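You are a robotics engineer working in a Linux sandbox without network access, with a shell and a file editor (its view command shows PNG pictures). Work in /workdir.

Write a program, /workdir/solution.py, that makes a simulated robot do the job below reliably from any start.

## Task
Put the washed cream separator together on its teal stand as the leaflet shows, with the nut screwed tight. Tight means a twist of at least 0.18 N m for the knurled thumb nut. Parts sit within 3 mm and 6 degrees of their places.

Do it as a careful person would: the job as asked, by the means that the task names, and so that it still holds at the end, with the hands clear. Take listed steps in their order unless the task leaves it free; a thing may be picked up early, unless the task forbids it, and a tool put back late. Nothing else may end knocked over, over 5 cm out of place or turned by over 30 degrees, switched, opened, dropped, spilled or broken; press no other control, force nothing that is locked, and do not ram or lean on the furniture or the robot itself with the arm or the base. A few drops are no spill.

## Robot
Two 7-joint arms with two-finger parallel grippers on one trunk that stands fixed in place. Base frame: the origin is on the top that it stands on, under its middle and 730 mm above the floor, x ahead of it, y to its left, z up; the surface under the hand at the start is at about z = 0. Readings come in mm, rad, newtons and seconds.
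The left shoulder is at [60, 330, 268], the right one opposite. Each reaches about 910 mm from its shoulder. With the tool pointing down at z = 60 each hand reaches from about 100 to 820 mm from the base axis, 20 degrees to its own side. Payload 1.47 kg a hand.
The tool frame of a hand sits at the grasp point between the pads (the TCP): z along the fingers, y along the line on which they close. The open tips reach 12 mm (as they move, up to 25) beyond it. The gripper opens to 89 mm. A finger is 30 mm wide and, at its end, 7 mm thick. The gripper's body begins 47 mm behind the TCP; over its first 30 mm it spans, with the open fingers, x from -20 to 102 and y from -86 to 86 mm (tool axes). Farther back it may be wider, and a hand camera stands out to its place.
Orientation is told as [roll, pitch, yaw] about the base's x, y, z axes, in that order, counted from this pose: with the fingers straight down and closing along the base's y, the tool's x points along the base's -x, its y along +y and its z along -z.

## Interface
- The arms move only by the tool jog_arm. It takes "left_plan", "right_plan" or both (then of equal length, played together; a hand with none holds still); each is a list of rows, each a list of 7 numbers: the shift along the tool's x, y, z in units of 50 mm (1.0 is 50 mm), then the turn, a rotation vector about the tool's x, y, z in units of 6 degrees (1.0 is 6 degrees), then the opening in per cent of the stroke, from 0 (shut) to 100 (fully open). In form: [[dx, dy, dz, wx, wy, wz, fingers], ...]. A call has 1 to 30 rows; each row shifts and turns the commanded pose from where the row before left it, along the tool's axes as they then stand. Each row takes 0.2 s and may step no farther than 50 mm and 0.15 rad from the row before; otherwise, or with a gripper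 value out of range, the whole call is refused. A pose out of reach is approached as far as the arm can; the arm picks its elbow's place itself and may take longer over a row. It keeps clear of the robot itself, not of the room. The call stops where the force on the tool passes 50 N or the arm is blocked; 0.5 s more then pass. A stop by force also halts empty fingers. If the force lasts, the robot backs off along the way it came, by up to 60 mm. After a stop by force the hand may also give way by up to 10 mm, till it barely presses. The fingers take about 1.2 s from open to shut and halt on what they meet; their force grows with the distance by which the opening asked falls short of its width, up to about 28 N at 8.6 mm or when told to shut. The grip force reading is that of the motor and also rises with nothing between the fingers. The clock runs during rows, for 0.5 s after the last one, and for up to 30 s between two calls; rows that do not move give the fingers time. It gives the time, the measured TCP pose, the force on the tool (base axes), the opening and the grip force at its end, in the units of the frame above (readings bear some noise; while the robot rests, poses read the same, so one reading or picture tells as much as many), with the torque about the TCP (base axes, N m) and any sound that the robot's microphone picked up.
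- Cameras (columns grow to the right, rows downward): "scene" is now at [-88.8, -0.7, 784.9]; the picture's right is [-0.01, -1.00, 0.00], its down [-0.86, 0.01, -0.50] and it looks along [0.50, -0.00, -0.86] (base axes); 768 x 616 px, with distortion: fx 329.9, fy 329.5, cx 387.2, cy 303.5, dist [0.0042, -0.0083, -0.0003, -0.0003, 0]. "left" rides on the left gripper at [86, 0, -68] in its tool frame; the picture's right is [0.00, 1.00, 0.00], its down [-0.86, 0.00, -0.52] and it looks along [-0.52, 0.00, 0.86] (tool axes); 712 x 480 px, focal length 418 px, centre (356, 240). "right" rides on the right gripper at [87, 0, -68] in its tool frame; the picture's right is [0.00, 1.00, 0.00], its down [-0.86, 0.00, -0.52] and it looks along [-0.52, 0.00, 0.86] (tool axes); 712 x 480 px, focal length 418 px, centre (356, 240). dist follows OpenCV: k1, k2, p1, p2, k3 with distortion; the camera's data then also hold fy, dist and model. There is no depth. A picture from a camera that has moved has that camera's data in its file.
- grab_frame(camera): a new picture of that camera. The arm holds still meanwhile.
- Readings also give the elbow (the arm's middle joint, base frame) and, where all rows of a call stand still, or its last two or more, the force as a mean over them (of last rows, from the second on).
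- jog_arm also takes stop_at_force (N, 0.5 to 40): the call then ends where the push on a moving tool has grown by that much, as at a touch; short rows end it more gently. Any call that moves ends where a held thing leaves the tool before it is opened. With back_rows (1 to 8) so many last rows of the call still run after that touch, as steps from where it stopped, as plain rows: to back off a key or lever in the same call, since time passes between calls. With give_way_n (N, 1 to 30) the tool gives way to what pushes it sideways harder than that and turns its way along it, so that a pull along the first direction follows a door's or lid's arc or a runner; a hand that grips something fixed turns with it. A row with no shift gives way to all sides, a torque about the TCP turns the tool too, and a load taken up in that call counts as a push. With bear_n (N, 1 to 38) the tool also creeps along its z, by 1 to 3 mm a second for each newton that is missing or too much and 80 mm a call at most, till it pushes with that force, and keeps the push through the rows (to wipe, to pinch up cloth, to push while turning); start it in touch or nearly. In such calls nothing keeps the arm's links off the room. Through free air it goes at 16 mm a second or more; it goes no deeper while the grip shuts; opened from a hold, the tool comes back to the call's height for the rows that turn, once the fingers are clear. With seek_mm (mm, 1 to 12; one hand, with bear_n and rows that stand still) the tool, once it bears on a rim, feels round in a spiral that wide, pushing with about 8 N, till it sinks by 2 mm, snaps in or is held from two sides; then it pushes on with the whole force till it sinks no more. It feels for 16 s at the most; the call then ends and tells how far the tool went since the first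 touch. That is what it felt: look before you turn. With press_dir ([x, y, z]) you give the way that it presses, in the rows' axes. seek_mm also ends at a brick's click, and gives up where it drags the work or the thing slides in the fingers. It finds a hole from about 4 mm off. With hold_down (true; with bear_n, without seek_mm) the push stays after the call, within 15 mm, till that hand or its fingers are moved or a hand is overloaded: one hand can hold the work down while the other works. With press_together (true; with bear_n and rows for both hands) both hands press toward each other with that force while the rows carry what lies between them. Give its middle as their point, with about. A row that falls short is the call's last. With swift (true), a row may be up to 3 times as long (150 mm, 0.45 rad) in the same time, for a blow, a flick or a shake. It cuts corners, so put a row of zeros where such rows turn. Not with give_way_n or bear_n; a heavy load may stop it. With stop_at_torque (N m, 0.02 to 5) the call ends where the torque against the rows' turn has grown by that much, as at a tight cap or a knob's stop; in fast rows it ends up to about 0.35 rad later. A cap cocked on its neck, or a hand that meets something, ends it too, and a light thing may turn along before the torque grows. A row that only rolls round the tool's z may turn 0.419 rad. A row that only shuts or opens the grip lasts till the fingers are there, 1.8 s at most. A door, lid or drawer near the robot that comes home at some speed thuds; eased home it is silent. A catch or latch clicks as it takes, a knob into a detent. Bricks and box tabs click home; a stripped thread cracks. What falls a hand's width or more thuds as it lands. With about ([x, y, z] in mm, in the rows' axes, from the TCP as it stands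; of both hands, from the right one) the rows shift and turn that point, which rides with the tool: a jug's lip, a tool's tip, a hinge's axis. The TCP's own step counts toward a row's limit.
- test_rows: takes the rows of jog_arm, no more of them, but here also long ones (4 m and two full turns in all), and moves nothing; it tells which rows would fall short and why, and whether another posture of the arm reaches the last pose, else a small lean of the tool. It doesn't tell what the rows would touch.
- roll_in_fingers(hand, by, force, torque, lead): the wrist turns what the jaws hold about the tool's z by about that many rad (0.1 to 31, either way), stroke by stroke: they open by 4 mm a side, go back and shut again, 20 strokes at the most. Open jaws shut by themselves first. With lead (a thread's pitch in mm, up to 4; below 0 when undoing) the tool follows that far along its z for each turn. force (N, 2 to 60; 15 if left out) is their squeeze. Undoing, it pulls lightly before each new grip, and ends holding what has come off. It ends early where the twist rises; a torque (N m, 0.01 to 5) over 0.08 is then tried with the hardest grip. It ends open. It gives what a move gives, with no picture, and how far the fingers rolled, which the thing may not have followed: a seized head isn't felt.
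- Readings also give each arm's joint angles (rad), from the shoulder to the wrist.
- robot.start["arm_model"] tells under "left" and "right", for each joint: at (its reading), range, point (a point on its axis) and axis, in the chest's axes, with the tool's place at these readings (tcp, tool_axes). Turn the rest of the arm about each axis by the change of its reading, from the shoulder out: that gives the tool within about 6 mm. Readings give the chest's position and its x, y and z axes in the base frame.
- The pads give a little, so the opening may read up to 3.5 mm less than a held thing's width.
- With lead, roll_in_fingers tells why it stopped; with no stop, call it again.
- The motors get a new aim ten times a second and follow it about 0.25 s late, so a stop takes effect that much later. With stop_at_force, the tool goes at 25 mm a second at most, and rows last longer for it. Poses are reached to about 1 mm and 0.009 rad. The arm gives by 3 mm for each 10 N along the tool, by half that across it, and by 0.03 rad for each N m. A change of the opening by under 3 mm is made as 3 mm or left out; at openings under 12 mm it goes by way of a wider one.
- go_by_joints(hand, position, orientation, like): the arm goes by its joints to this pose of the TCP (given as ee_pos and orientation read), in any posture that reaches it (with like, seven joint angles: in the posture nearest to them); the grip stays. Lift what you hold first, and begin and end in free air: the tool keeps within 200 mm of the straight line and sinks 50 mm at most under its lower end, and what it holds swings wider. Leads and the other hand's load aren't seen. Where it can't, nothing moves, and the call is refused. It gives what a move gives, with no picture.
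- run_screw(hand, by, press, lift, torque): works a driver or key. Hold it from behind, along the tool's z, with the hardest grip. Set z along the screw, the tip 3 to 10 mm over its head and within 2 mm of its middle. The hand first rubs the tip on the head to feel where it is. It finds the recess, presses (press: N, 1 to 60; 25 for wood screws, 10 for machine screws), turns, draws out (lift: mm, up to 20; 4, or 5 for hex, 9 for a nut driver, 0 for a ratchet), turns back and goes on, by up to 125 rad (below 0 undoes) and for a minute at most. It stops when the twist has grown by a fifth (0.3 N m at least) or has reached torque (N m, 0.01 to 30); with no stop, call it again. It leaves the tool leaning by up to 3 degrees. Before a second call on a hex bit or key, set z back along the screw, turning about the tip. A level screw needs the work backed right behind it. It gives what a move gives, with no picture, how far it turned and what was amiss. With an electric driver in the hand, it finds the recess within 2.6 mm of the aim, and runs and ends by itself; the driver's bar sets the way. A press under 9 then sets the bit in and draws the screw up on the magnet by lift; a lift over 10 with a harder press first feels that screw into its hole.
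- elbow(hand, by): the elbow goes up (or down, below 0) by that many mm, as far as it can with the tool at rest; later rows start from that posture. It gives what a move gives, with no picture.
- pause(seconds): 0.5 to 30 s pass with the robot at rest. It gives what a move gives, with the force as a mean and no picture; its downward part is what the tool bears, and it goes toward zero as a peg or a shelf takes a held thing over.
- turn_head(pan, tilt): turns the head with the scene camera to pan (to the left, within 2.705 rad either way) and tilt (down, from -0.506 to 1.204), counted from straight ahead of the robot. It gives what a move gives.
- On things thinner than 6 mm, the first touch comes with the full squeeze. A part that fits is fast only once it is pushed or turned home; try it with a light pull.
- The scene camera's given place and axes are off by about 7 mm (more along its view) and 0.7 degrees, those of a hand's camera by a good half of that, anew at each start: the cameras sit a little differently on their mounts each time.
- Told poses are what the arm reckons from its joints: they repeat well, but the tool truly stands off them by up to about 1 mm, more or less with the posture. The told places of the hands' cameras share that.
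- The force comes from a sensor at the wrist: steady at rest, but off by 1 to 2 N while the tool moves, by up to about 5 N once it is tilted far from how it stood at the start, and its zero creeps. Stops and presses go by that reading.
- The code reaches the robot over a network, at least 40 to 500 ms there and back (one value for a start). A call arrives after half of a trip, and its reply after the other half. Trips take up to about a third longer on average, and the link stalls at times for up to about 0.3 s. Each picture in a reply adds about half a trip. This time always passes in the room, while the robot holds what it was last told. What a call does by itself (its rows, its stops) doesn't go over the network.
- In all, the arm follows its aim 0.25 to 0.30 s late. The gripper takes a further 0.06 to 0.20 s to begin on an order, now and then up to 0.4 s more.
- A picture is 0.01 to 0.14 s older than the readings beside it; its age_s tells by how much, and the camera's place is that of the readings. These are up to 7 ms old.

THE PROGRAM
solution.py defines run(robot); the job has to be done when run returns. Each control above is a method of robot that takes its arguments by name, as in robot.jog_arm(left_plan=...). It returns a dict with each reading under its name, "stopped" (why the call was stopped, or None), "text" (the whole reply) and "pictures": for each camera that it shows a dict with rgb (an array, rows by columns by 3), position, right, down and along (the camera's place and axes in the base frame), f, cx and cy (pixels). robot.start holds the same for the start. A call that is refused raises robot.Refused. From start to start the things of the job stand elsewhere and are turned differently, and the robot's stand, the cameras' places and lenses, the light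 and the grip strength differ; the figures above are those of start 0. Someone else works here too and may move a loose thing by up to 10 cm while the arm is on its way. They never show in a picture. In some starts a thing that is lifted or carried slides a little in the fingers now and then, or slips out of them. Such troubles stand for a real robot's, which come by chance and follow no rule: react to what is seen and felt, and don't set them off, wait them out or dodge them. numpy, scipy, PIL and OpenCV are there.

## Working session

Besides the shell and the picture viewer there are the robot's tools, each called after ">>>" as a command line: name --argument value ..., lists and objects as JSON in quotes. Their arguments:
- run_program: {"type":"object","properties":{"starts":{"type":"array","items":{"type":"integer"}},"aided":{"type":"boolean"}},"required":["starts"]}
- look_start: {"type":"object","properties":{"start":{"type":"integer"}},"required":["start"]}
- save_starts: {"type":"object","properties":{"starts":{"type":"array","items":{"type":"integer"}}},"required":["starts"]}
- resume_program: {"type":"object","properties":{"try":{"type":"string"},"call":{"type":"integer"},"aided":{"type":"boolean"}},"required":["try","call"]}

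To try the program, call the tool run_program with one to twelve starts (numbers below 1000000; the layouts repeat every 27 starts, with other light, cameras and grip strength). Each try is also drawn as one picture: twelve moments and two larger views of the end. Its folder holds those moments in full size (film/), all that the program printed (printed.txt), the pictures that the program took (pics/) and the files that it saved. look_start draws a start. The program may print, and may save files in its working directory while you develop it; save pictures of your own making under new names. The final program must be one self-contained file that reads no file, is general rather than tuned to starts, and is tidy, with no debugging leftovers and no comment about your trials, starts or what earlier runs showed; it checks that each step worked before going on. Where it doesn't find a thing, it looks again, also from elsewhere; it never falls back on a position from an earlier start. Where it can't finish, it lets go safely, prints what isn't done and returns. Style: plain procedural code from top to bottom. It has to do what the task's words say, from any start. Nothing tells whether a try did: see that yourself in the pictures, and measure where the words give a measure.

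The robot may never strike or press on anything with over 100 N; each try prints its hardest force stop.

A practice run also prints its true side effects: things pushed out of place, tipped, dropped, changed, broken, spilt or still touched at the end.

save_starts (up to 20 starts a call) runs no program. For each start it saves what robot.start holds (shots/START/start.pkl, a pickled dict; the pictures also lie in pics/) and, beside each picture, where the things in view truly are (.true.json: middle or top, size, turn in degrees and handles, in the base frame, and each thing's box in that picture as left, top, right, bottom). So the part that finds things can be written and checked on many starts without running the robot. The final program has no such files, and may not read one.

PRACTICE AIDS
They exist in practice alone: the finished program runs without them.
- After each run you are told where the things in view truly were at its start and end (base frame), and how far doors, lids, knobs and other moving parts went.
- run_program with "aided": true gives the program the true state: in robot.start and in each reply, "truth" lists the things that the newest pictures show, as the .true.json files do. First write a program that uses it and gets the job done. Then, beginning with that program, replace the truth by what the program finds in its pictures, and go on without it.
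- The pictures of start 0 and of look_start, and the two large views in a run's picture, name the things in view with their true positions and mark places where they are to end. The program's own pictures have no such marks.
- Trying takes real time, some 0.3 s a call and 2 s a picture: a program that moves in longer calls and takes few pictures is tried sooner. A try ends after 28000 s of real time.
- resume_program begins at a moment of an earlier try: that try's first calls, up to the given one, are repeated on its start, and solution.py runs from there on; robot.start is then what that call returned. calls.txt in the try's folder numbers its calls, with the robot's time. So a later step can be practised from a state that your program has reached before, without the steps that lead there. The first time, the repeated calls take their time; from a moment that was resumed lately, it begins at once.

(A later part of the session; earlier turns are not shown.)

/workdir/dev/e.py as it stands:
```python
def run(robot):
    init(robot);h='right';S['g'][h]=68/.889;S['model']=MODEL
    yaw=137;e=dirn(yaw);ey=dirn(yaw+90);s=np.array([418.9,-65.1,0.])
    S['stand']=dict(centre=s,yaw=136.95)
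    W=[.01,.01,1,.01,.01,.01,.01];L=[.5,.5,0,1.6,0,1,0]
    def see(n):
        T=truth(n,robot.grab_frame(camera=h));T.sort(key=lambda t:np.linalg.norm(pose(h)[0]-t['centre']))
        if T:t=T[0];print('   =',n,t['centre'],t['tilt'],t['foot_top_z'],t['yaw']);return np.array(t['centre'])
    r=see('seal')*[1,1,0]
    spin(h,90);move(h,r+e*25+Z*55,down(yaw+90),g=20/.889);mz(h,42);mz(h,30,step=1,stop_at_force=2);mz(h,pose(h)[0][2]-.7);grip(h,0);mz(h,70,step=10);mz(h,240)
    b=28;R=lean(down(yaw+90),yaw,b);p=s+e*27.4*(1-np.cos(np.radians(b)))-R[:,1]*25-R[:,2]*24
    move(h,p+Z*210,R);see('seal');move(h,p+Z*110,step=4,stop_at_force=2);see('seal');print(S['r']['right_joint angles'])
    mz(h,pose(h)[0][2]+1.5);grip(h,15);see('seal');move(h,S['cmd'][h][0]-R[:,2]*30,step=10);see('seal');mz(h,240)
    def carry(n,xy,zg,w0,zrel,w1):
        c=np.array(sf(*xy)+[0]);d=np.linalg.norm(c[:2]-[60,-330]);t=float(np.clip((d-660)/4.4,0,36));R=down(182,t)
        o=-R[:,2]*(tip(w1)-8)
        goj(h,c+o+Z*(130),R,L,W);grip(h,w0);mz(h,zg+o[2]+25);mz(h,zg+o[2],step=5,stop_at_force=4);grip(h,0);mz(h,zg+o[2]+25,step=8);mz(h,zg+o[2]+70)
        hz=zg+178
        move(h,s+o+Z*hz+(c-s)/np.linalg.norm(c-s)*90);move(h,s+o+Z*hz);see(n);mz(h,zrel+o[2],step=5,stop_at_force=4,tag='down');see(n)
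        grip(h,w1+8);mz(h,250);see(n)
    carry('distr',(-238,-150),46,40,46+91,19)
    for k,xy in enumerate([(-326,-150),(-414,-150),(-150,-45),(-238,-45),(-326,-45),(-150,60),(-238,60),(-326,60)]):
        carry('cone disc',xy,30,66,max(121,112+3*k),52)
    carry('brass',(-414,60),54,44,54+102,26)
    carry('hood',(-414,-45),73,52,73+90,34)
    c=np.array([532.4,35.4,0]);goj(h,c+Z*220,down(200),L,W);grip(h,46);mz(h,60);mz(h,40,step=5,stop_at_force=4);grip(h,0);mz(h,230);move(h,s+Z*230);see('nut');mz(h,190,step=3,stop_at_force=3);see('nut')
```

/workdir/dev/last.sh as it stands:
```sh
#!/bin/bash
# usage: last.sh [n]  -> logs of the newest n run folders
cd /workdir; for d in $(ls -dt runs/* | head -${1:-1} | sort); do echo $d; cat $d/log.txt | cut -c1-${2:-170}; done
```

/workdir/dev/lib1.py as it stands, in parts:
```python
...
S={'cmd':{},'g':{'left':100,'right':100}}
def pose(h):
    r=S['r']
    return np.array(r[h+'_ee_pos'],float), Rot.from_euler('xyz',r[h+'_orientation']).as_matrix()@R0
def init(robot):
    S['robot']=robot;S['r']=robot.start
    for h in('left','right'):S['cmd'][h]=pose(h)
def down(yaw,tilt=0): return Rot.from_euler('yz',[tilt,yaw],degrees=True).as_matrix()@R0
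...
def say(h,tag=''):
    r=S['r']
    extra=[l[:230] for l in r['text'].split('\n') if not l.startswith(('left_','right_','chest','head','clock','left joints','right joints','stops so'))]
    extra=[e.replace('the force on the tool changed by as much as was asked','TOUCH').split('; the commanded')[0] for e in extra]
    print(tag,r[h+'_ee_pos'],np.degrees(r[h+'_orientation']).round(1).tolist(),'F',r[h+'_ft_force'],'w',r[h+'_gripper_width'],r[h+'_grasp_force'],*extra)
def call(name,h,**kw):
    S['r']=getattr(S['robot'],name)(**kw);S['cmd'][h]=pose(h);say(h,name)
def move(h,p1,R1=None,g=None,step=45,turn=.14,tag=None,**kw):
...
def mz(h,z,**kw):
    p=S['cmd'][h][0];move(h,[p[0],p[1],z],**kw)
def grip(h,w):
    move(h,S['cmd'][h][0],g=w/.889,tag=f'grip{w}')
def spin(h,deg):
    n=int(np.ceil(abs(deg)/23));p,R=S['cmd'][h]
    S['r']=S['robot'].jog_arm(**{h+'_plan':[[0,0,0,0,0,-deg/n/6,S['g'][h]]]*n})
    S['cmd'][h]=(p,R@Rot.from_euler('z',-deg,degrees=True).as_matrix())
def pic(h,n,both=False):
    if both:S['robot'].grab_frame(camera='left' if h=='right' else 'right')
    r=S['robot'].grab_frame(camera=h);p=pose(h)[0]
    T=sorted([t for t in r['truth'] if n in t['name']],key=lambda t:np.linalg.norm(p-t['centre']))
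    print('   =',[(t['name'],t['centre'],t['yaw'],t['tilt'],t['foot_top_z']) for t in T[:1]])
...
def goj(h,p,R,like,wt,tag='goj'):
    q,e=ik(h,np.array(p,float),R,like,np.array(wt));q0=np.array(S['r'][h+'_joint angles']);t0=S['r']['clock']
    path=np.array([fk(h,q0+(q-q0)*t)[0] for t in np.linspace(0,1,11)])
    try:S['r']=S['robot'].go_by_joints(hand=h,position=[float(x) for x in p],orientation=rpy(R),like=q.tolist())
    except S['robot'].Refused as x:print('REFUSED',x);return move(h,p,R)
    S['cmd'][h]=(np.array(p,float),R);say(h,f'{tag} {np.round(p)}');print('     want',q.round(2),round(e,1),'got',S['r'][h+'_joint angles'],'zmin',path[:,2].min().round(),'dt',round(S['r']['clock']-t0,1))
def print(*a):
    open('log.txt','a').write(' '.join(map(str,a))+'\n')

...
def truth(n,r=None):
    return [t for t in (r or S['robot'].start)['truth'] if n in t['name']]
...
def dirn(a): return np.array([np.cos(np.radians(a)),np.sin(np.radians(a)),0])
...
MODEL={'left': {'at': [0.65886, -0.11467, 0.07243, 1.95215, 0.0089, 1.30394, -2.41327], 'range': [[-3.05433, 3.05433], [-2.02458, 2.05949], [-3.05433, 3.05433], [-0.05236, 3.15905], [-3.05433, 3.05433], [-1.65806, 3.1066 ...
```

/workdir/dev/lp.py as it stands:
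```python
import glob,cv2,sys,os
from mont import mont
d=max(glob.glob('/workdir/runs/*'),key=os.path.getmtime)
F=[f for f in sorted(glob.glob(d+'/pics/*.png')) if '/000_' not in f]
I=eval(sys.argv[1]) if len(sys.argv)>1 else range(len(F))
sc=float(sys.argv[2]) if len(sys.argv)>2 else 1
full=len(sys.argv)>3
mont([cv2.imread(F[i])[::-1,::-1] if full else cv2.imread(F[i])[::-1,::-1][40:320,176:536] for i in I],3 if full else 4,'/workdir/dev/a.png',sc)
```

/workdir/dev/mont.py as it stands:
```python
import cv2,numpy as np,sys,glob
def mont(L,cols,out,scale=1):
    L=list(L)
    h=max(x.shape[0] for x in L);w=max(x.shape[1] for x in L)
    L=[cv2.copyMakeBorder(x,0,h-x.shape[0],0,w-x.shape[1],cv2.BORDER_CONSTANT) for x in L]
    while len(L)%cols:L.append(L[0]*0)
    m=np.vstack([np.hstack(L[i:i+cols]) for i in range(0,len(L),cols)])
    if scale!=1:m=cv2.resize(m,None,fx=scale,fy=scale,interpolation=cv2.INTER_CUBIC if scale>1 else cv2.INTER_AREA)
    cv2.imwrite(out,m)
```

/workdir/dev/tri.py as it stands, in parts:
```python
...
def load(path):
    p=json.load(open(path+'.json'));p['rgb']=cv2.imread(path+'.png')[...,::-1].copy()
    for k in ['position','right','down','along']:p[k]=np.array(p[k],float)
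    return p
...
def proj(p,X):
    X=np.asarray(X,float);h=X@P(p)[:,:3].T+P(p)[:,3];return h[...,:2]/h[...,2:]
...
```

```bash
cd /workdir && python - <<'E'
s=open('dev/e.py').read()
s=s.replace("spin(h,90);move(h,r+e*25+Z*55,down(yaw+90),g=20/.889)","move(h,r-ey*25+Z*55,down(yaw),g=20/.889)").replace("mz(h,70,step=10);mz(h,240)","mz(h,70,step=10);mz(h,240);spin(h,90)")
s+="""    call('jog_arm',h,right_plan=[[0,0,0,0,0,0,0]]*5,bear_n=6);see('nut')
    for i in range(3):
        call('roll_in_fingers',h,hand=h,by=20,force=30,torque=.25,lead=2);print(S['r']['text']);see('nut');see('hood');see('stand')
"""
open('dev/e.py','w').write(s)
E
cat dev/lib1.py dev/e.py > solution.py
```

```text
(no output)
```

>>> resume_program --try "021_start0" --call 14 --aided true

```text
start 0: the program ran to its end; ended at 358 s after 208 calls; force stops 0; side effects: sp stand is still touched; picture: runs/024_start0/film.png
truly, at the start (base frame, mm): separator stand middle [419.0, -65.0, 96.0], turned 137.0 degrees; rubber bowl seal middle [631.0, -57.0, 28.0], turned 137.0 degrees; milk distributor middle [695.0, -117.0, 35.0], turned 137.0 degrees; cone disc middle [760.0, -177.0, 36.0], turned 137.0 degrees; cone disc middle [824.0, -237.0, 36.0], turned 137.0 degrees; cone disc middle [559.0, -134.0, 36.0], turned 137.0 degrees; cone disc middle [624.0, -194.0, 36.0], turned 137.0 degrees; cone disc middle [688.0, -254.0, 36.0], turned 137.0 degrees; cone disc middle [488.0, -211.0, 36.0], turned 137.0 degrees; cone disc middle [552.0, -271.0, 36.0], turned 137.0 degrees; cone disc middle [617.0, -331.0, 36.0], turned 137.0 degrees; brass parting disc middle [681.0, -391.0, 44.0], turned 137.0 degrees; bowl hood middle [753.0, -314.0, 45.0], turned 137.0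 degrees; skim milk pan middle [246.0, 21.0, 41.0], turned -43.0 degrees; cream pan middle [358.0, 122.0, 30.0], turned -23.0 degrees; float chamber middle [236.0, 311.0, 32.0], turned 137.0 degrees
truly, at the end (base frame, mm): separator stand middle [419.0, -65.0, 96.0], turned 137.0 degrees; rubber bowl seal middle [419.0, -65.0, 102.0], turned -133.0 degrees; bowl hood middle [420.0, -65.0, 136.0], turned 139.0 degrees; skim milk pan middle [246.0, 21.0, 41.0], turned -43.0 degrees; cream pan middle [358.0, 122.0, 30.0], turned -23.0 degrees; float chamber middle [236.0, 311.0, 32.0], turned 137.0 degrees; milk float middle [480.0, 111.0, 20.0], turned 137.0 degrees; milk tank middle [124.0, 169.0, 53.0], turned 137.0 degrees; tank stopper middle [326.0, 239.0, 58.0], turned -133.0 degrees; knurled thumb nut middle [550.0, 36.0, 18.0], turned 138.0 degrees; separator board middle [450.0, -32.0, 24.0], turned 137.0 degrees; separator leaflet middle [385.0, -478.0, 133.0], turned 147.0 degrees
```

```bash
cd /workdir && dev/last.sh 1 150 | head -12;  dev/last.sh 1 400 | sed -n '/= hood/,$p' | grep -v -e '^left' -e '^chest' -e '^head' -e '^right_[eofg]'
```

```text
runs/024_start0
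   = seal [578.0, -8.0, 14.0] 0 [12.0, 15.0] 137.0
to [595.   10.3  30. ] [594.8, 9.7, 37.4] [0.1, 0.1, 137.0] F [-0.2, -0.4, 0.7] w 20.0 0.1 stopped in row 7 (right hand): TOUCH
grip0 [595.0, 10.0, 37.1] [0.0, 0.0, 137.0] F [0.4, 0.6, 2.1] w 8.8 28.6
   = seal [416.0, -64.0, 211.0] 28 [195.0, 227.0] -133.0
to [392.2 -40.2 119.5] [391.2, -39.5, 125.3] [28.2, -0.1, -133.1] F [-1.3, -0.2, 0.7] w 8.8 28.4 stopped in row 25 (right hand): TOUCH
   = seal [415.0, -62.0, 116.0] 28 [101.0, 132.0] -133.0
[0.613, 0.106, 0.316, 2.271, -0.661, 0.944, 0.553]
grip15 [391.5, -40.5, 126.7] [28.2, -0.1, -133.1] F [-0.7, 0.0, 0.7] w 14.4 0.0
   = seal [419.0, -66.0, 102.0] 0 [100.0, 103.0] -133.0
   = seal [419.0, -66.0, 102.0] 0 [100.0, 103.0] -133.0
goj [ 695. -118.  147.] [694.6, -118.4, 146.6] [0.2, 2.0, -178.0] F [-0.1, 0.0, -0.4] w 14.8 0.1
   = hood [420.0, -65.0, 222.0] 1 [189.0, 255.0] 137.0
down [417.8, -64.7, 191.9] [0.1, 7.4, -178.0] F [-0.3, -0.7, -0.2] w 34.1 28.0 stopped in row 18 (right hand): TOUCH
   = hood [419.0, -65.0, 147.0] 2 [113.0, 181.0] 138.0
grip42 [416.8, -65.6, 192.3] [0.0, 7.4, -178.0] F [-0.1, -0.7, 0.2] w 42.0 0.1
   = hood [420.0, -65.0, 136.0] 1 [103.0, 169.0] 139.0
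goj [532.  35. 220.] [532.3, 35.9, 219.7] [0.2, 0.0, -160.1] F [-0.4, -0.7, 0.3] w 42.0 0.1
     want [ 0.63  0.44  0.04  1.48 -0.02  1.22  0.32] 0.0 got [0.623, 0.443, 0.049, 1.473, -0.026, 1.225, 0.328] zmin 220.0 dt 2.5
grip46 [532.2, 35.6, 219.9] [0.2, 0.1, -160.1] F [0.0, -0.7, 0.1] w 46.0 0.1
to [532.4  35.4  40. ] [532.8, 35.7, 46.9] [0.2, 0.1, -160.1] F [-0.1, -0.6, -0.1] w 46.0 0.1 stopped in row 4 (right hand): TOUCH
grip0 [531.4, 37.5, 48.5] [-0.1, 0.0, -159.8] F [0.5, -0.7, 1.1] w 0.0 22.2 stopped in row 1 (right hand): the held thing left the tool
to [418.9 -65.1 190. ] [419.7, -64.8, 203.5] [-0.1, 0.0, -159.9] F [-0.3, -0.7, 0.6] w 0.0 22.0 stopped in row 11 (right hand): TOUCH
jog_arm [419.8, -64.7, 203.5] [-0.1, 0.2, -159.9] F [-0.1, -1.8, 5.0] w 0.0 22.2
roll_in_fingers [419.4, -64.8, 203.5] [-0.1, 0.0, -159.8] F [-0.2, -0.8, 0.6] w 0.0 22.3 fingers rolled: 0.0 strokes: 0 stopped: the jaws are shut, and hold nothing
clock: 348.6
right_mean force: [0.17, -0.88, 2.05]
right_torque: [0.1, 0.0, -0.01]
right_joint angles: [0.562, -0.049, 0.072, 2.169, 0.007, 1.019, 0.279]
fingers rolled: 0.0
strokes: 0
stopped: the jaws are shut, and hold nothing
   = hood [420.0, -65.0, 136.0] 1 [103.0, 169.0] 139.0
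   = stand [419.0, -65.0, 96.0] 0 [12.0, 179.0] 137.0
roll_in_fingers [419.5, -64.7, 203.5] [-0.1, 0.0, -159.9] F [0.0, -0.6, 0.2] w 0.0 22.3 fingers rolled: 0.0 strokes: 0 stopped: the jaws are shut, and hold nothing
clock: 352.3
right_mean force: [-0.02, -0.53, 0.19]
right_torque: [0.1, 0.01, -0.01]
right_joint angles: [0.562, -0.049, 0.072, 2.169, 0.007, 1.019, 0.279]
fingers rolled: 0.0
strokes: 0
stopped: the jaws are shut, and hold nothing
   = hood [420.0, -65.0, 136.0] 1 [103.0, 169.0] 139.0
   = stand [419.0, -65.0, 96.0] 0 [12.0, 179.0] 137.0
roll_in_fingers [419.5, -64.7, 203.5] [-0.1, 0.0, -159.9] F [-0.1, -0.5, 0.1] w 0.0 22.0 fingers rolled: 0.0 strokes: 0 stopped: the jaws are shut, and hold nothing
clock: 356.1
right_mean force: [0.0, -0.58, 0.17]
right_torque: [0.09, 0.0, 0.0]
right_joint angles: [0.562, -0.049, 0.072, 2.169, 0.007, 1.019, 0.279]
fingers rolled: 0.0
strokes: 0
stopped: the jaws are shut, and hold nothing
   = hood [420.0, -65.0, 136.0] 1 [103.0, 169.0] 139.0
   = stand [419.0, -65.0, 96.0] 0 [12.0, 179.0] 137.0
```

```bash
cd /workdir && grep -l "thumb" shots/*/pics/*.true.json runs/02[134]*/pics/*.true.json 2>/dev/null | head -20; ls runs/021_start0/pics | head -12; cd dev; python - <<'E'
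from tri import *
from mont import mont
import glob
out=[]
for f in ['../runs/021_start0/pics/000_scene']+[x[:-4] for x in sorted(glob.glob('../runs/021_start0/pics/*right.png'))[1:6]]:
    p=load(f);im=p['rgb'][...,::-1].copy();u=proj(p,[532.4,35.4,24]).astype(int);cv2.drawMarker(im,tuple(u),(255,0,255),markerSize=8);out.append(im[::-1,::-1] if 'right' in f else cv2.resize(im[u[1]-60:u[1]+60,u[0]-89:u[0]+89],None,fx=4,fy=4))
mont(out,3,'a.png',.6)
E
```

```text
000_left.json
000_left.png
000_right.json
000_right.png
000_scene.json
000_scene.png
006_right.json
006_right.png
007_right.json
007_right.png
013_right.json
013_right.png
```

View /workdir/dev/a.png

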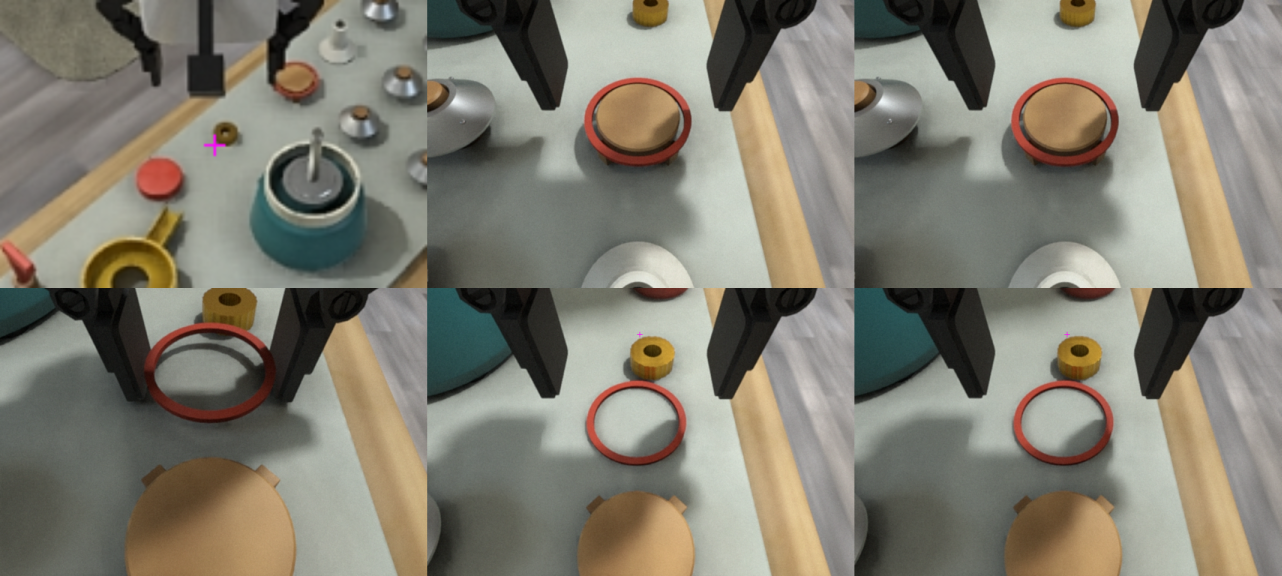

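```bash
cd /workdir && grep go_by runs/024_start0/calls.txt | tail -1; cat >> dev/lib1.py <<'E'
def see(h,n):
    T=truth(n,S['robot'].grab_frame(camera=h));T.sort(key=lambda t:np.linalg.norm(pose(h)[0]-t['centre']))
    if T:t=T[0];print('   =',n,t['centre'],t['tilt'],t['foot_top_z'],t['yaw']);return np.array(t['centre'])
E
cat > dev/e.py <<'E'
def run(robot):
    init(robot);h='right';S['g'][h]=42/.889;S['model']=MODEL
    s=np.array([418.9,-65.1,0.])
    mz(h,100);print([t['name'] for t in robot.grab_frame(camera=h)['truth']])
    c=see(h,'nut')
    c=np.array([546,34,0]) if c is None else c*[1,1,0]
    move(h,c+60*Z,g=50/.889);mz(h,39,step=5,stop_at_force=4);grip(h,0);mz(h,230);move(h,s+Z*230);see(h,'nut');mz(h,190,step=3,stop_at_force=3,tag='down');see(h,'nut')
    call('jog_arm',h,right_plan=[[0,0,0,0,0,0,0]]*5,bear_n=4);see(h,'nut')
    for i in range(4):
        call('roll_in_fingers',h,hand=h,by=12,force=30,torque=.25,lead=2);print(S['r']['clock'],S['r']['right_torque'],S['r']['right_joint angles'],{k:v for k,v in S['r'].items() if k[:4] not in 'left righ ches head text pict trut'});see(h,'nut');see(h,'stand')
        if S['r']['stopped']:break
E
cat dev/lib1.py dev/e.py > solution.py
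```

```text
199 328.8 s go_by_joints
```

```bash
cd /workdir && head -3 runs/024_start0/calls.txt; tail -2 runs/024_start0/calls.txt
```

```text
1 2.7 s jog_arm
2 7.9 s go_by_joints
3 9.3 s jog_arm
221 356.9 s grab_frame
222 357.4 s grab_frame
```

>>> resume_program --try "024_start0" --call 199 --aided true

```text
start 0: the program ran to its end; ended at 370 s after 16 calls; force stops 0; side effects: none; picture: runs/025_start0/film.png
truly, at the start (base frame, mm): separator stand middle [419.0, -65.0, 96.0], turned 137.0 degrees; rubber bowl seal middle [631.0, -57.0, 28.0], turned 137.0 degrees; milk distributor middle [695.0, -117.0, 35.0], turned 137.0 degrees; cone disc middle [760.0, -177.0, 36.0], turned 137.0 degrees; cone disc middle [824.0, -237.0, 36.0], turned 137.0 degrees; cone disc middle [559.0, -134.0, 36.0], turned 137.0 degrees; cone disc middle [624.0, -194.0, 36.0], turned 137.0 degrees; cone disc middle [688.0, -254.0, 36.0], turned 137.0 degrees; cone disc middle [488.0, -211.0, 36.0], turned 137.0 degrees; cone disc middle [552.0, -271.0, 36.0], turned 137.0 degrees; cone disc middle [617.0, -331.0, 36.0], turned 137.0 degrees; brass parting disc middle [681.0, -391.0, 44.0], turned 137.0 degrees; bowl hood middle [753.0, -314.0, 45.0], turned 137.0 degrees; skim milk pan middle [246.0, 21.0, 41.0], turned -43.0 degrees; cream pan middle [358.0, 122.0, 30.0], turned -23.0 degrees; float chamber middle [236.0, 311.0, 32.0], turned 137.0 degrees
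truly, at the end (base frame, mm): separator stand middle [419.0, -65.0, 96.0], turned 137.0 degrees; rubber bowl seal middle [419.0, -65.0, 102.0], turned -133.0 degrees; bowl hood middle [420.0, -64.0, 136.0], turned 142.0 degrees; skim milk pan middle [246.0, 21.0, 41.0], turned -43.0 degrees; cream pan middle [358.0, 122.0, 30.0], turned -23.0 degrees; float chamber middle [236.0, 311.0, 32.0], turned 137.0 degrees; milk float middle [480.0, 111.0, 20.0], turned 137.0 degrees; milk tank middle [124.0, 169.0, 53.0], turned 137.0 degrees; tank stopper middle [326.0, 239.0, 58.0], turned -133.0 degrees; knurled thumb nut middle [430.0, -182.0, 18.0], turned 84.0 degrees; separator board middle [450.0, -32.0, 24.0], turned 137.0 degrees; separator leaflet middle [385.0, -478.0, 133.0], turned 147.0 degrees
```

```bash
cd /workdir && dev/last.sh 1 420
```

```text
runs/025_start0
['separator stand', 'rubber bowl seal', 'milk distributor', 'cone disc', 'cone disc', 'cone disc', 'cone disc', 'cone disc', 'cone disc', 'cone disc', 'bowl hood', 'skim milk pan', 'cream pan', 'float chamber', 'milk float', 'milk tank']
grip0 [546.2, 34.1, 40.0] [0.2, 0.2, -160.1] F [1.4, -0.8, 1.7] w 29.6 27.5
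down [419.8, -65.3, 206.9] [0.0, 0.0, -160.1] F [-0.1, -0.7, 0.7] w 29.6 28.2 stopped in row 10 (right hand): TOUCH
jog_arm [420.0, -65.2, 206.9] [0.0, 0.1, -160.1] F [-1.0, -1.4, 3.8] w 29.6 27.9
roll_in_fingers [419.7, -66.5, 203.7] [-0.2, -0.1, -119.8] F [0.0, -0.8, -0.1] w 0.0 23.0 fingers rolled: 2.443 strokes: 2 stopped: the grip shut on nothing
369.5 [0.13, 0.0, -0.02] [0.527, -0.049, 0.103, 2.169, 0.007, 1.025, -0.424] {'stopped': 'the grip shut on nothing', 'clock': 369.5, 'fingers rolled': 2.443, 'strokes': 2}
   = stand [419.0, -65.0, 96.0] 0 [12.0, 179.0] 137.0
```

```bash
cd /workdir && sed -n 199,212p runs/025_start0/calls.txt | tr '\n' ';'; cat > dev/e.py <<'E'
def run(robot):
    init(robot);h='right';S['g'][h]=0;S['model']=MODEL
    s=np.array([418.9,-65.1,0.])
    move(h,s+Z*230);spin(h,170);say(h,'spun');S['cmd'][h]=pose(h);move(h,s+Z*215,down(10),tag='over');pic(h,'nut');mz(h,190,step=2,stop_at_force=3,tag='down');pic(h,'nut')
    for i in range(7):
        call('jog_arm',h,right_plan=[[0,0,0,0,0,1.25,0]]*6,bear_n=5);print(S['r']['right_torque'],S['r']['right_joint angles'][6])
    pic(h,'nut')
    z=pose(h)[0][2];mz(h,z+4,step=1,stop_at_force=2.5,tag='pull')
    if not S['r']['stopped']:return
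    mz(h,z)
    for i in range(6):
        call('roll_in_fingers',h,hand=h,by=12,force=30,torque=.25,lead=2);print(S['r']['clock'],S['r']['right_torque'],S['r']['right_joint angles']);see(h,'stand')
        if S['r']['stopped']:break
E
cat dev/lib1.py dev/e.py > solution.py
```

```text
199 328.8 s go_by_joints;200 330.9 s jog_arm;201 331.3 s grab_frame;202 331.8 s grab_frame;203 333.1 s jog_arm;204 334.9 s jog_arm;205 337.3 s jog_arm;206 339.2 s jog_arm;207 341.6 s jog_arm;208 341.9 s grab_frame;209 344.9 s jog_arm;210 345.2 s grab_frame;211 347.1 s jog_arm;212 347.5 s grab_frame;
```

>>> resume_program --try "025_start0" --call 207 --aided true

```text
start 0: the program ran to its end; ended at 518 s after 22 calls; force stops 0; side effects: none; picture: runs/026_start0/film.png
truly, at the start (base frame, mm): separator stand middle [419.0, -65.0, 96.0], turned 137.0 degrees; rubber bowl seal middle [631.0, -57.0, 28.0], turned 137.0 degrees; milk distributor middle [695.0, -117.0, 35.0], turned 137.0 degrees; cone disc middle [760.0, -177.0, 36.0], turned 137.0 degrees; cone disc middle [824.0, -237.0, 36.0], turned 137.0 degrees; cone disc middle [559.0, -134.0, 36.0], turned 137.0 degrees; cone disc middle [624.0, -194.0, 36.0], turned 137.0 degrees; cone disc middle [688.0, -254.0, 36.0], turned 137.0 degrees; cone disc middle [488.0, -211.0, 36.0], turned 137.0 degrees; cone disc middle [552.0, -271.0, 36.0], turned 137.0 degrees; cone disc middle [617.0, -331.0, 36.0], turned 137.0 degrees; brass parting disc middle [681.0, -391.0, 44.0], turned 137.0 degrees; bowl hood middle [753.0, -314.0, 45.0], turned 137.0 degrees; skim milk pan middle [246.0, 21.0, 41.0], turned -43.0 degrees; cream pan middle [358.0, 122.0, 30.0], turned -23.0 degrees; float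 chamber middle [236.0, 311.0, 32.0], turned 137.0 degrees
truly, at the end (base frame, mm): separator stand middle [419.0, -65.0, 96.0], turned 137.0 degrees; bowl hood middle [420.0, -64.0, 135.0], turned 139.0 degrees; skim milk pan middle [246.0, 21.0, 41.0], turned -43.0 degrees; cream pan middle [358.0, 122.0, 30.0], turned -23.0 degrees; float chamber middle [236.0, 311.0, 32.0], turned 137.0 degrees; milk float middle [480.0, 111.0, 20.0], turned 137.0 degrees; milk tank middle [124.0, 169.0, 53.0], turned 137.0 degrees; tank stopper middle [326.0, 239.0, 58.0], turned -133.0 degrees; knurled thumb nut middle [419.0, -65.0, 174.0], turned -49.0 degrees; separator board middle [450.0, -32.0, 24.0], turned 137.0 degrees; separator leaflet middle [385.0, -478.0, 133.0], turned 147.0 degrees
```

```bash
cd /workdir && dev/last.sh 1 420
```

```text
runs/026_start0
spun [418.2, -66.3, 229.4] [0.0, 0.0, 9.9] F [0.0, -0.6, -0.5] w 29.6 27.9
over [418.3, -65.0, 214.9] [0.0, 0.1, 9.9] F [0.3, -0.6, -0.7] w 29.6 27.6
   = [('knurled thumb nut', [415.0, -66.0, 193.0], -54.0, 0, [187.0, 199.0])]
down [418.9, -65.0, 206.8] [0.0, 0.0, 9.9] F [0.1, -0.5, 0.3] w 29.6 27.9 stopped in row 6 (right hand): TOUCH
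   = [('knurled thumb nut', [416.0, -66.0, 185.0], -54.0, 0, [179.0, 191.0])]
jog_arm [420.9, -65.9, 206.0] [0.1, -0.3, -35.0] F [1.7, -3.5, 4.7] w 29.2 28.0
[-0.01, 0.0, 0.03] -1.895
jog_arm [419.2, -66.9, 206.2] [0.0, -0.3, -79.8] F [-1.3, -5.3, 4.7] w 29.2 27.7
[-0.02, 0.05, 0.01] -1.115
jog_arm [418.1, -65.9, 205.4] [-0.2, -0.3, -125.0] F [-4.7, -3.9, 5.3] w 28.9 27.8
[0.08, 0.1, 0.01] -0.33
jog_arm [417.4, -64.7, 205.4] [-0.1, -0.3, -170.0] F [-4.1, -1.8, 4.5] w 28.9 27.9
[0.09, 0.05, 0.02] 0.456
jog_arm [417.6, -63.6, 205.2] [0.0, -0.1, 145.1] F [-4.0, -0.2, 4.2] w 28.9 27.9
[0.25, 0.05, 0.02] 1.241
jog_arm [418.6, -62.9, 204.9] [-0.1, -0.3, 100.0] F [-0.4, 2.0, 4.4] w 28.9 27.6
[0.14, 0.09, 0.01] 2.025
jog_arm [419.9, -63.2, 204.6] [-0.1, -0.2, 55.3] F [0.8, 1.9, 5.2] w 28.9 27.6
[0.16, -0.04, 0.02] 2.805
   = [('knurled thumb nut', [419.0, -65.0, 183.0], -15.0, 0, [177.0, 189.0])]
pull [419.8, -63.3, 204.7] [-0.1, -0.4, 55.2] F [3.5, 2.5, -1.0] w 28.9 28.3 stopped in row 2 (right hand): TOUCH
roll_in_fingers [419.1, -64.3, 199.8] [0.1, -0.6, 87.7] F [0.0, -0.7, 0.1] w 43.9 0.0 fingers rolled: 12.008 strokes: 5
417.8 [0.12, 0.0, -0.01] [0.333, -0.052, 0.297, 2.183, 0.03, 1.004, 2.225]
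   = stand [419.0, -65.0, 96.0] 0 [12.0, 179.0] 137.0
roll_in_fingers [418.9, -65.2, 196.0] [-1.1, -0.4, 119.8] F [0.1, -0.5, 0.0] w 43.9 0.1 fingers rolled: 12.008 strokes: 5
470.1 [0.08, 0.03, -0.01] [0.304, -0.059, 0.325, 2.204, 0.03, 0.974, 1.662]
   = stand [419.0, -65.0, 96.0] 0 [12.0, 179.0] 137.0
roll_in_fingers [418.8, -65.3, 193.1] [0.3, 1.7, -97.8] F [0.6, -0.4, 0.3] w 43.9 0.1 fingers rolled: 7.819 strokes: 5 stopped: the twist at the wrist rose to the torque asked for
517.9 [0.08, 0.08, -0.01] [0.363, -0.058, 0.262, 2.215, 0.04, 0.96, -0.833]
   = stand [419.0, -65.0, 96.0] 0 [12.0, 179.0] 137.0
```

```bash
cd /workdir
tail -1 runs/026_start0/calls.txt; cat > dev/e.py <<'E'
def run(robot):
    init(robot);h='right';S['g'][h]=50;S['model']=MODEL
    s=np.array([418.9,-65.1,0.]);W=[.01,.01,1,.01,.01,.01,.01]
    mz(h,300);goj(h,[620,-300,300],down(180),[0,.5,0,1.6,0,1,0],W)
    h='left';L=[-.7,0,0,2,0,1,0]
    t=np.array([342,240,90])
    for yw in(60,140,220):
        goj(h,t+Z*70+dirn(yw)*10,down(yw),L,W);see(h,'stopper')
    print(truth('stopper',robot.grab_frame(camera=h)))
    for n,c,top,y0,y1,dz in [('skim',[223.8,41.2,0],70,47,82,84),('cream',[330.5,133.4,0],48,67,207,136),('chamber',[236,311,0],52,137,137,166)]:
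        R=down(y0);p=np.array(c)+R[:,1]*47.7
        goj(h,p+Z*200,R,L,W);grip(h,18);mz(h,top+35);mz(h,top+25-14,step=3,stop_at_force=3,tag='in');
        if S['r']['stopped']:mz(h,pose(h)[0][2]+1.5)
        zg=pose(h)[0][2];grip(h,0);mz(h,zg+30,step=8);mz(h,zg+215,tag='up');see(h,n)
        R=down(y1);move(h,s+R[:,1]*47.7+Z*(zg+215),R,step=30);see(h,n);mz(h,zg+dz+20,step=5,stop_at_force=4);see(h,n);mz(h,zg+dz-8,step=3,stop_at_force=5,tag='down');print('dz',pose(h)[0][2]-zg);see(h,n)
        grip(h,16);mz(h,300);see(h,n)
    n='milk float';c=np.array([480,110.5,0]);goj(h,c+Z*300,down(137),L,W);grip(h,72);mz(h,60);mz(h,40,step=4,stop_at_force=3);grip(h,0);mz(h,270);move(h,s+Z*270);see(h,n);mz(h,200,step=4,stop_at_force=3,tag='down');grip(h,61);mz(h,300);see(h,n)
    n='milk tank';c=np.array([124.1,168.7,0]);goj(h,c+Z*280,down(170),[-1.2,-.8,0,2.6,0,1,0],W);grip(h,40);mz(h,140,tag='above');see(h,n);mz(h,54,step=4,stop_at_force=3,tag='in');print(S['r']['left_joint angles']);grip(h,0);see(h,n);mz(h,80,step=6);mz(h,300,tag='up');see(h,n)
    move(h,s+Z*300,step=30);see(h,n);mz(h,240,step=3,stop_at_force=5,tag='down');grip(h,36);mz(h,380);see(h,n)
E
cat dev/lib1.py dev/e.py > solution.py
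```

```text
229 518.2 s grab_frame
```

>>> resume_program --try "026_start0" --call 229 --aided true

```text
start 0: the program ran to its end; ended at 678 s after 90 calls; force stops 0; side effects: none; picture: runs/027_start0/film.png
truly, at the start (base frame, mm): separator stand middle [419.0, -65.0, 96.0], turned 137.0 degrees; rubber bowl seal middle [631.0, -57.0, 28.0], turned 137.0 degrees; milk distributor middle [695.0, -117.0, 35.0], turned 137.0 degrees; cone disc middle [760.0, -177.0, 36.0], turned 137.0 degrees; cone disc middle [824.0, -237.0, 36.0], turned 137.0 degrees; cone disc middle [559.0, -134.0, 36.0], turned 137.0 degrees; cone disc middle [624.0, -194.0, 36.0], turned 137.0 degrees; cone disc middle [688.0, -254.0, 36.0], turned 137.0 degrees; cone disc middle [488.0, -211.0, 36.0], turned 137.0 degrees; cone disc middle [552.0, -271.0, 36.0], turned 137.0 degrees; cone disc middle [617.0, -331.0, 36.0], turned 137.0 degrees; brass parting disc middle [681.0, -391.0, 44.0], turned 137.0 degrees; bowl hood middle [753.0, -314.0, 45.0], turned 137.0 degrees; skim milk pan middle [246.0, 21.0, 41.0], turned -43.0 degrees; cream pan middle [358.0, 122.0, 30.0], turned -23.0 degrees; float chamber middle [236.0, 311.0, 32.0], turned 137.0 degrees
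truly, at the end (base frame, mm): separator stand middle [419.0, -65.0, 96.0], turned 137.0 degrees; skim milk pan middle [449.0, -69.0, 125.0], turned -8.0 degrees; cream pan middle [405.0, -38.0, 166.0], turned 117.0 degrees; float chamber middle [236.0, 311.0, 32.0], turned 137.0 degrees; milk tank middle [422.0, -65.0, 230.0], turned 138.0 degrees; tank stopper middle [326.0, 239.0, 58.0], turned -133.0 degrees; knurled thumb nut middle [419.0, -65.0, 174.0], turned -49.0 degrees; separator leaflet middle [385.0, -478.0, 133.0], turned 147.0 degrees; separator board middle [450.0, -32.0, 24.0], turned 137.0 degrees
```

```bash
cd /workdir && dev/last.sh 1 250 | grep -v -e '^grip[14-7]' -e want
```

```text
runs/027_start0
goj [ 620 -300  300] [620.1, -299.3, 300.5] [0.1, 0.0, -179.9] F [0.5, -0.4, 0.1] w 43.9 0.1
goj [347. 249. 160.] [347.3, 248.7, 160.7] [-0.1, -0.1, 59.9] F [0.2, -0.1, 0.2] w 88.8 0.0
   = stopper [326.0, 239.0, 58.0] 5 [10.0, 107.0] -133.0
goj [334. 246. 160.] [334.9, 246.1, 159.8] [0.1, 0.1, 140.2] F [0.2, -0.4, 0.1] w 88.8 0.1
   = stopper [326.0, 239.0, 58.0] 5 [10.0, 107.0] -133.0
goj [334. 234. 160.] [335.1, 233.4, 160.2] [0.1, 0.2, -139.9] F [0.1, 0.1, 0.2] w 88.8 0.0
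   = stopper [326.0, 239.0, 58.0] 5 [10.0, 107.0] -133.0
[{'name': 'tank stopper', 'centre': [326.0, 239.0, 58.0], 'size': [42.0, 12.0, 94.0], 'yaw': -133.0, 'tilt': 5, 'foot_top_z': [10.0, 107.0]}]
goj [189.  74. 200.] [189.5, 73.5, 200.9] [0.1, -0.2, 46.8] F [0.3, -0.1, 0.4] w 88.8 0.1
in [189.5, 73.3, 85.7] [0.0, 0.1, 46.9] F [-0.4, 0.5, 1.5] w 17.9 0.1 stopped in row 8 (left hand): TOUCH
grip0 [189.5, 73.5, 87.3] [0.0, 0.1, 47.0] F [0.3, 0.0, 0.4] w 6.0 27.3
up [189.2, 74.0, 301.9] [0.1, 0.1, 46.9] F [0.2, -0.4, -0.2] w 6.0 27.4
   = skim [246.0, 21.0, 256.0] 0 [227.0, 286.0] -43.0
   = skim [449.0, -69.0, 256.0] 0 [227.0, 286.0] -8.0
   = skim [449.0, -69.0, 145.0] 1 [115.0, 175.0] -8.0
down [371.6, -58.8, 171.1] [0.1, 0.1, 81.9] F [0.2, 0.3, 0.8] w 6.0 27.5 stopped in row 10 (left hand): TOUCH
dz 83.69999999999999
   = skim [449.0, -69.0, 125.0] 0 [96.0, 154.0] -8.0
   = skim [449.0, -69.0, 125.0] 0 [96.0, 154.0] -8.0
goj [287. 152. 200.] [286.0, 151.9, 199.1] [0.0, 0.2, 66.9] F [0.0, -0.2, 0.4] w 16.0 0.1
in [286.7, 151.6, 58.5] [0.1, 0.1, 67.0] F [0.3, -0.3, 0.0] w 18.9 0.1
grip0 [286.6, 151.8, 58.2] [0.1, 0.1, 67.0] F [0.5, -0.1, 0.1] w 6.0 27.7
up [286.3, 152.2, 273.0] [0.2, 0.1, 67.0] F [0.2, -0.3, -0.3] w 6.0 27.3
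   = cream [358.0, 122.0, 245.0] 0 [226.0, 263.0] -23.0
   = cream [405.0, -38.0, 245.0] 0 [227.0, 263.0] 117.0
   = cream [405.0, -38.0, 186.0] 0 [167.0, 204.0] 117.0
down [440.5, -108.6, 194.2] [-0.1, 0.2, -152.8] F [-0.2, 0.0, 1.1] w 6.0 27.1 stopped in row 10 (left hand): TOUCH
dz 135.7
   = cream [405.0, -39.0, 166.0] 0 [148.0, 184.0] 117.0
   = cream [405.0, -38.0, 166.0] 0 [148.0, 184.0] 117.0
goj [203. 276. 200.] [203.4, 275.9, 200.3] [0.0, -0.1, 136.9] F [0.0, -0.2, 0.2] w 16.0 0.0
in [205.4, 275.4, 76.9] [0.0, -0.1, 136.9] F [0.3, -0.2, 0.1] w 18.9 0.0 left hand out of reach, approached as far as the arm can: row 5 (row 5: joint 2, 4 at its end (1 is at the shoulder); short by 5.0 mm and 0.0 rad)
grip0 [205.4, 275.3, 76.9] [0.0, -0.1, 136.9] F [0.2, -0.3, 0.2] w 0.0 22.2
to [203.5 276.1 106.9] [205.8, 274.8, 120.6] [0.0, -0.1, 136.9] F [0.3, 0.1, 0.5] w 0.0 23.0
up [206.7, 274.3, 305.6] [0.2, -0.4, 136.9] F [0.1, -0.2, -0.1] w 0.0 23.5
   = chamber [236.0, 311.0, 32.0] 0 [12.0, 52.0] 137.0
to [ 386.4 -100.   291.9] [389.6, -101.1, 302.3] [0.2, -0.4, 136.9] F [0.3, -0.1, 0.3] w 0.0 23.0
   = chamber [236.0, 311.0, 32.0] 0 [12.0, 52.0] 137.0
to [ 386.4 -100.   262.9] [389.8, -101.4, 274.7] [0.2, -0.4, 136.9] F [0.2, -0.2, 0.2] w 0.0 22.9
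   = chamber [236.0, 311.0, 32.0] 0 [12.0, 52.0] 137.0
down [390.1, -100.8, 246.4] [0.2, -0.5, 136.9] F [0.5, -0.1, 0.3] w 0.0 22.4
dz 169.5
   = chamber [236.0, 311.0, 32.0] 0 [12.0, 52.0] 137.0
to [ 386.4 -100.   300. ] [390.9, -100.9, 311.5] [0.3, -0.4, 137.0] F [0.1, -0.2, 0.3] w 16.0 0.1
   = chamber [236.0, 311.0, 32.0] 0 [12.0, 52.0] 137.0
goj [480. 110. 300.] [480.0, 110.8, 299.8] [0.1, 0.1, 136.9] F [0.3, -0.2, -0.1] w 16.0 0.1
grip0 [480.3, 110.5, 40.4] [0.0, 0.1, 136.9] F [0.0, -0.1, 0.6] w 56.0 27.5
   = milk float [418.0, -65.0, 250.0] 0 [242.0, 258.0] 137.0
down [419.1, -65.4, 208.3] [0.1, 0.1, 136.9] F [0.3, 0.2, 0.8] w 56.0 27.4 stopped in row 18 (left hand): TOUCH
   = milk float [419.0, -65.0, 188.0] 0 [180.0, 196.0] 137.0
REFUSED it found no way there; nothing moved
above [124.2, 169.2, 140.3] [-0.3, 0.0, 169.9] F [0.0, -0.3, 0.2] w 39.6 0.1
   = milk tank [124.0, 169.0, 53.0] 0 [12.0, 93.0] 137.0
in [124.2, 168.7, 54.4] [-0.1, -0.1, 170.0] F [0.2, -0.4, 0.2] w 39.6 0.2
[1.936, -1.531, -1.283, 3.157, -1.279, 1.527, 1.777]
grip0 [123.8, 168.8, 54.3] [-0.1, -0.1, 170.0] F [-0.2, -0.8, 0.3] w 21.6 27.8
   = milk tank [124.0, 169.0, 53.0] 0 [12.0, 93.0] 137.0
up [124.1, 168.8, 301.0] [-0.1, -0.1, 170.0] F [0.4, -0.2, -0.8] w 21.6 27.9
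   = milk tank [125.0, 169.0, 299.0] 0 [258.0, 339.0] 137.0
   = milk tank [420.0, -65.0, 298.0] 0 [257.0, 339.0] 137.0
down [419.4, -65.3, 240.5] [0.0, -0.1, 170.0] F [0.2, -0.3, -0.8] w 21.6 27.8
grip36 [419.6, -65.4, 240.2] [0.0, -0.1, 170.0] F [0.2, -0.1, 0.4] w 36.0 0.1
   = milk tank [422.0, -65.0, 230.0] 0 [190.0, 271.0] 138.0
```

```bash
cd /workdir/dev && ls ../runs/027_start0/pics/*.png | head -5; python lp.py "[1,2,3,6,7,25]" .9 full; python - <<'E'
import json,numpy as np,glob
for s in range(27):
    T=json.load(open(f'/workdir/shots/{s}/pics/000_scene.true.json'))
    T=T['things'] if isinstance(T,dict) else T
    t=[x for x in T if 'stand' in x['name']][0];a=np.radians(t['yaw']);c=np.array(t['centre'][:2]);R=np.array([[np.cos(a),-np.sin(a)],[np.sin(a),np.cos(a)]])
    if s==0:P={n:R.T@(np.array(p)-c) for n,p in dict(tank=(124,169),ch=(236,311),tap=(338,250),nut=(549,36),fl=(480,111),sk=(224,41),cr=(330.5,133.4)).items()};print({n:p.round(1).tolist() for n,p in P.items()})
    print(s,[round(np.linalg.norm(c+R@P[n]-[60,330])) for n in('tank','ch')],end='; ')
E
```

```text
../runs/027_start0/pics/274_right.png
../runs/027_start0/pics/278_left.png
../runs/027_start0/pics/280_left.png
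../runs/027_start0/pics/282_left.png
../runs/027_start0/pics/283_left.png
{'tank': [375.3, 30.1], 'ch': [390.3, -150.2], 'tap': [274.1, -175.1], 'nut': [-26.2, -162.5], 'fl': [75.4, -170.3], 'sk': [214.9, 55.5], 'cr': [200.0, -84.7]}
0 [173, 177]; 1 [175, 195]; 2 [191, 232]; 3 [197, 225]; 4 [176, 190]; 5 [169, 201]; 6 [209, 236]; 7 [171, 208]; 8 [161, 196]; 9 [190, 209]; 10 [159, 198]; 11 [199, 228]; 12 [206, 226]; 13 [169, 209]; 14 [214, 227]; 15 [229, 237]; 16 [215, 238]; 17 [217, 232]; 18 [219, 229]; 19 [179, 200]; 20 [192, 192]; 21 [181, 217]; 22 [205, 236]; 23 [205, 227]; 24 [174, 213]; 25 [180, 190]; 26 [169, 211]; 
```

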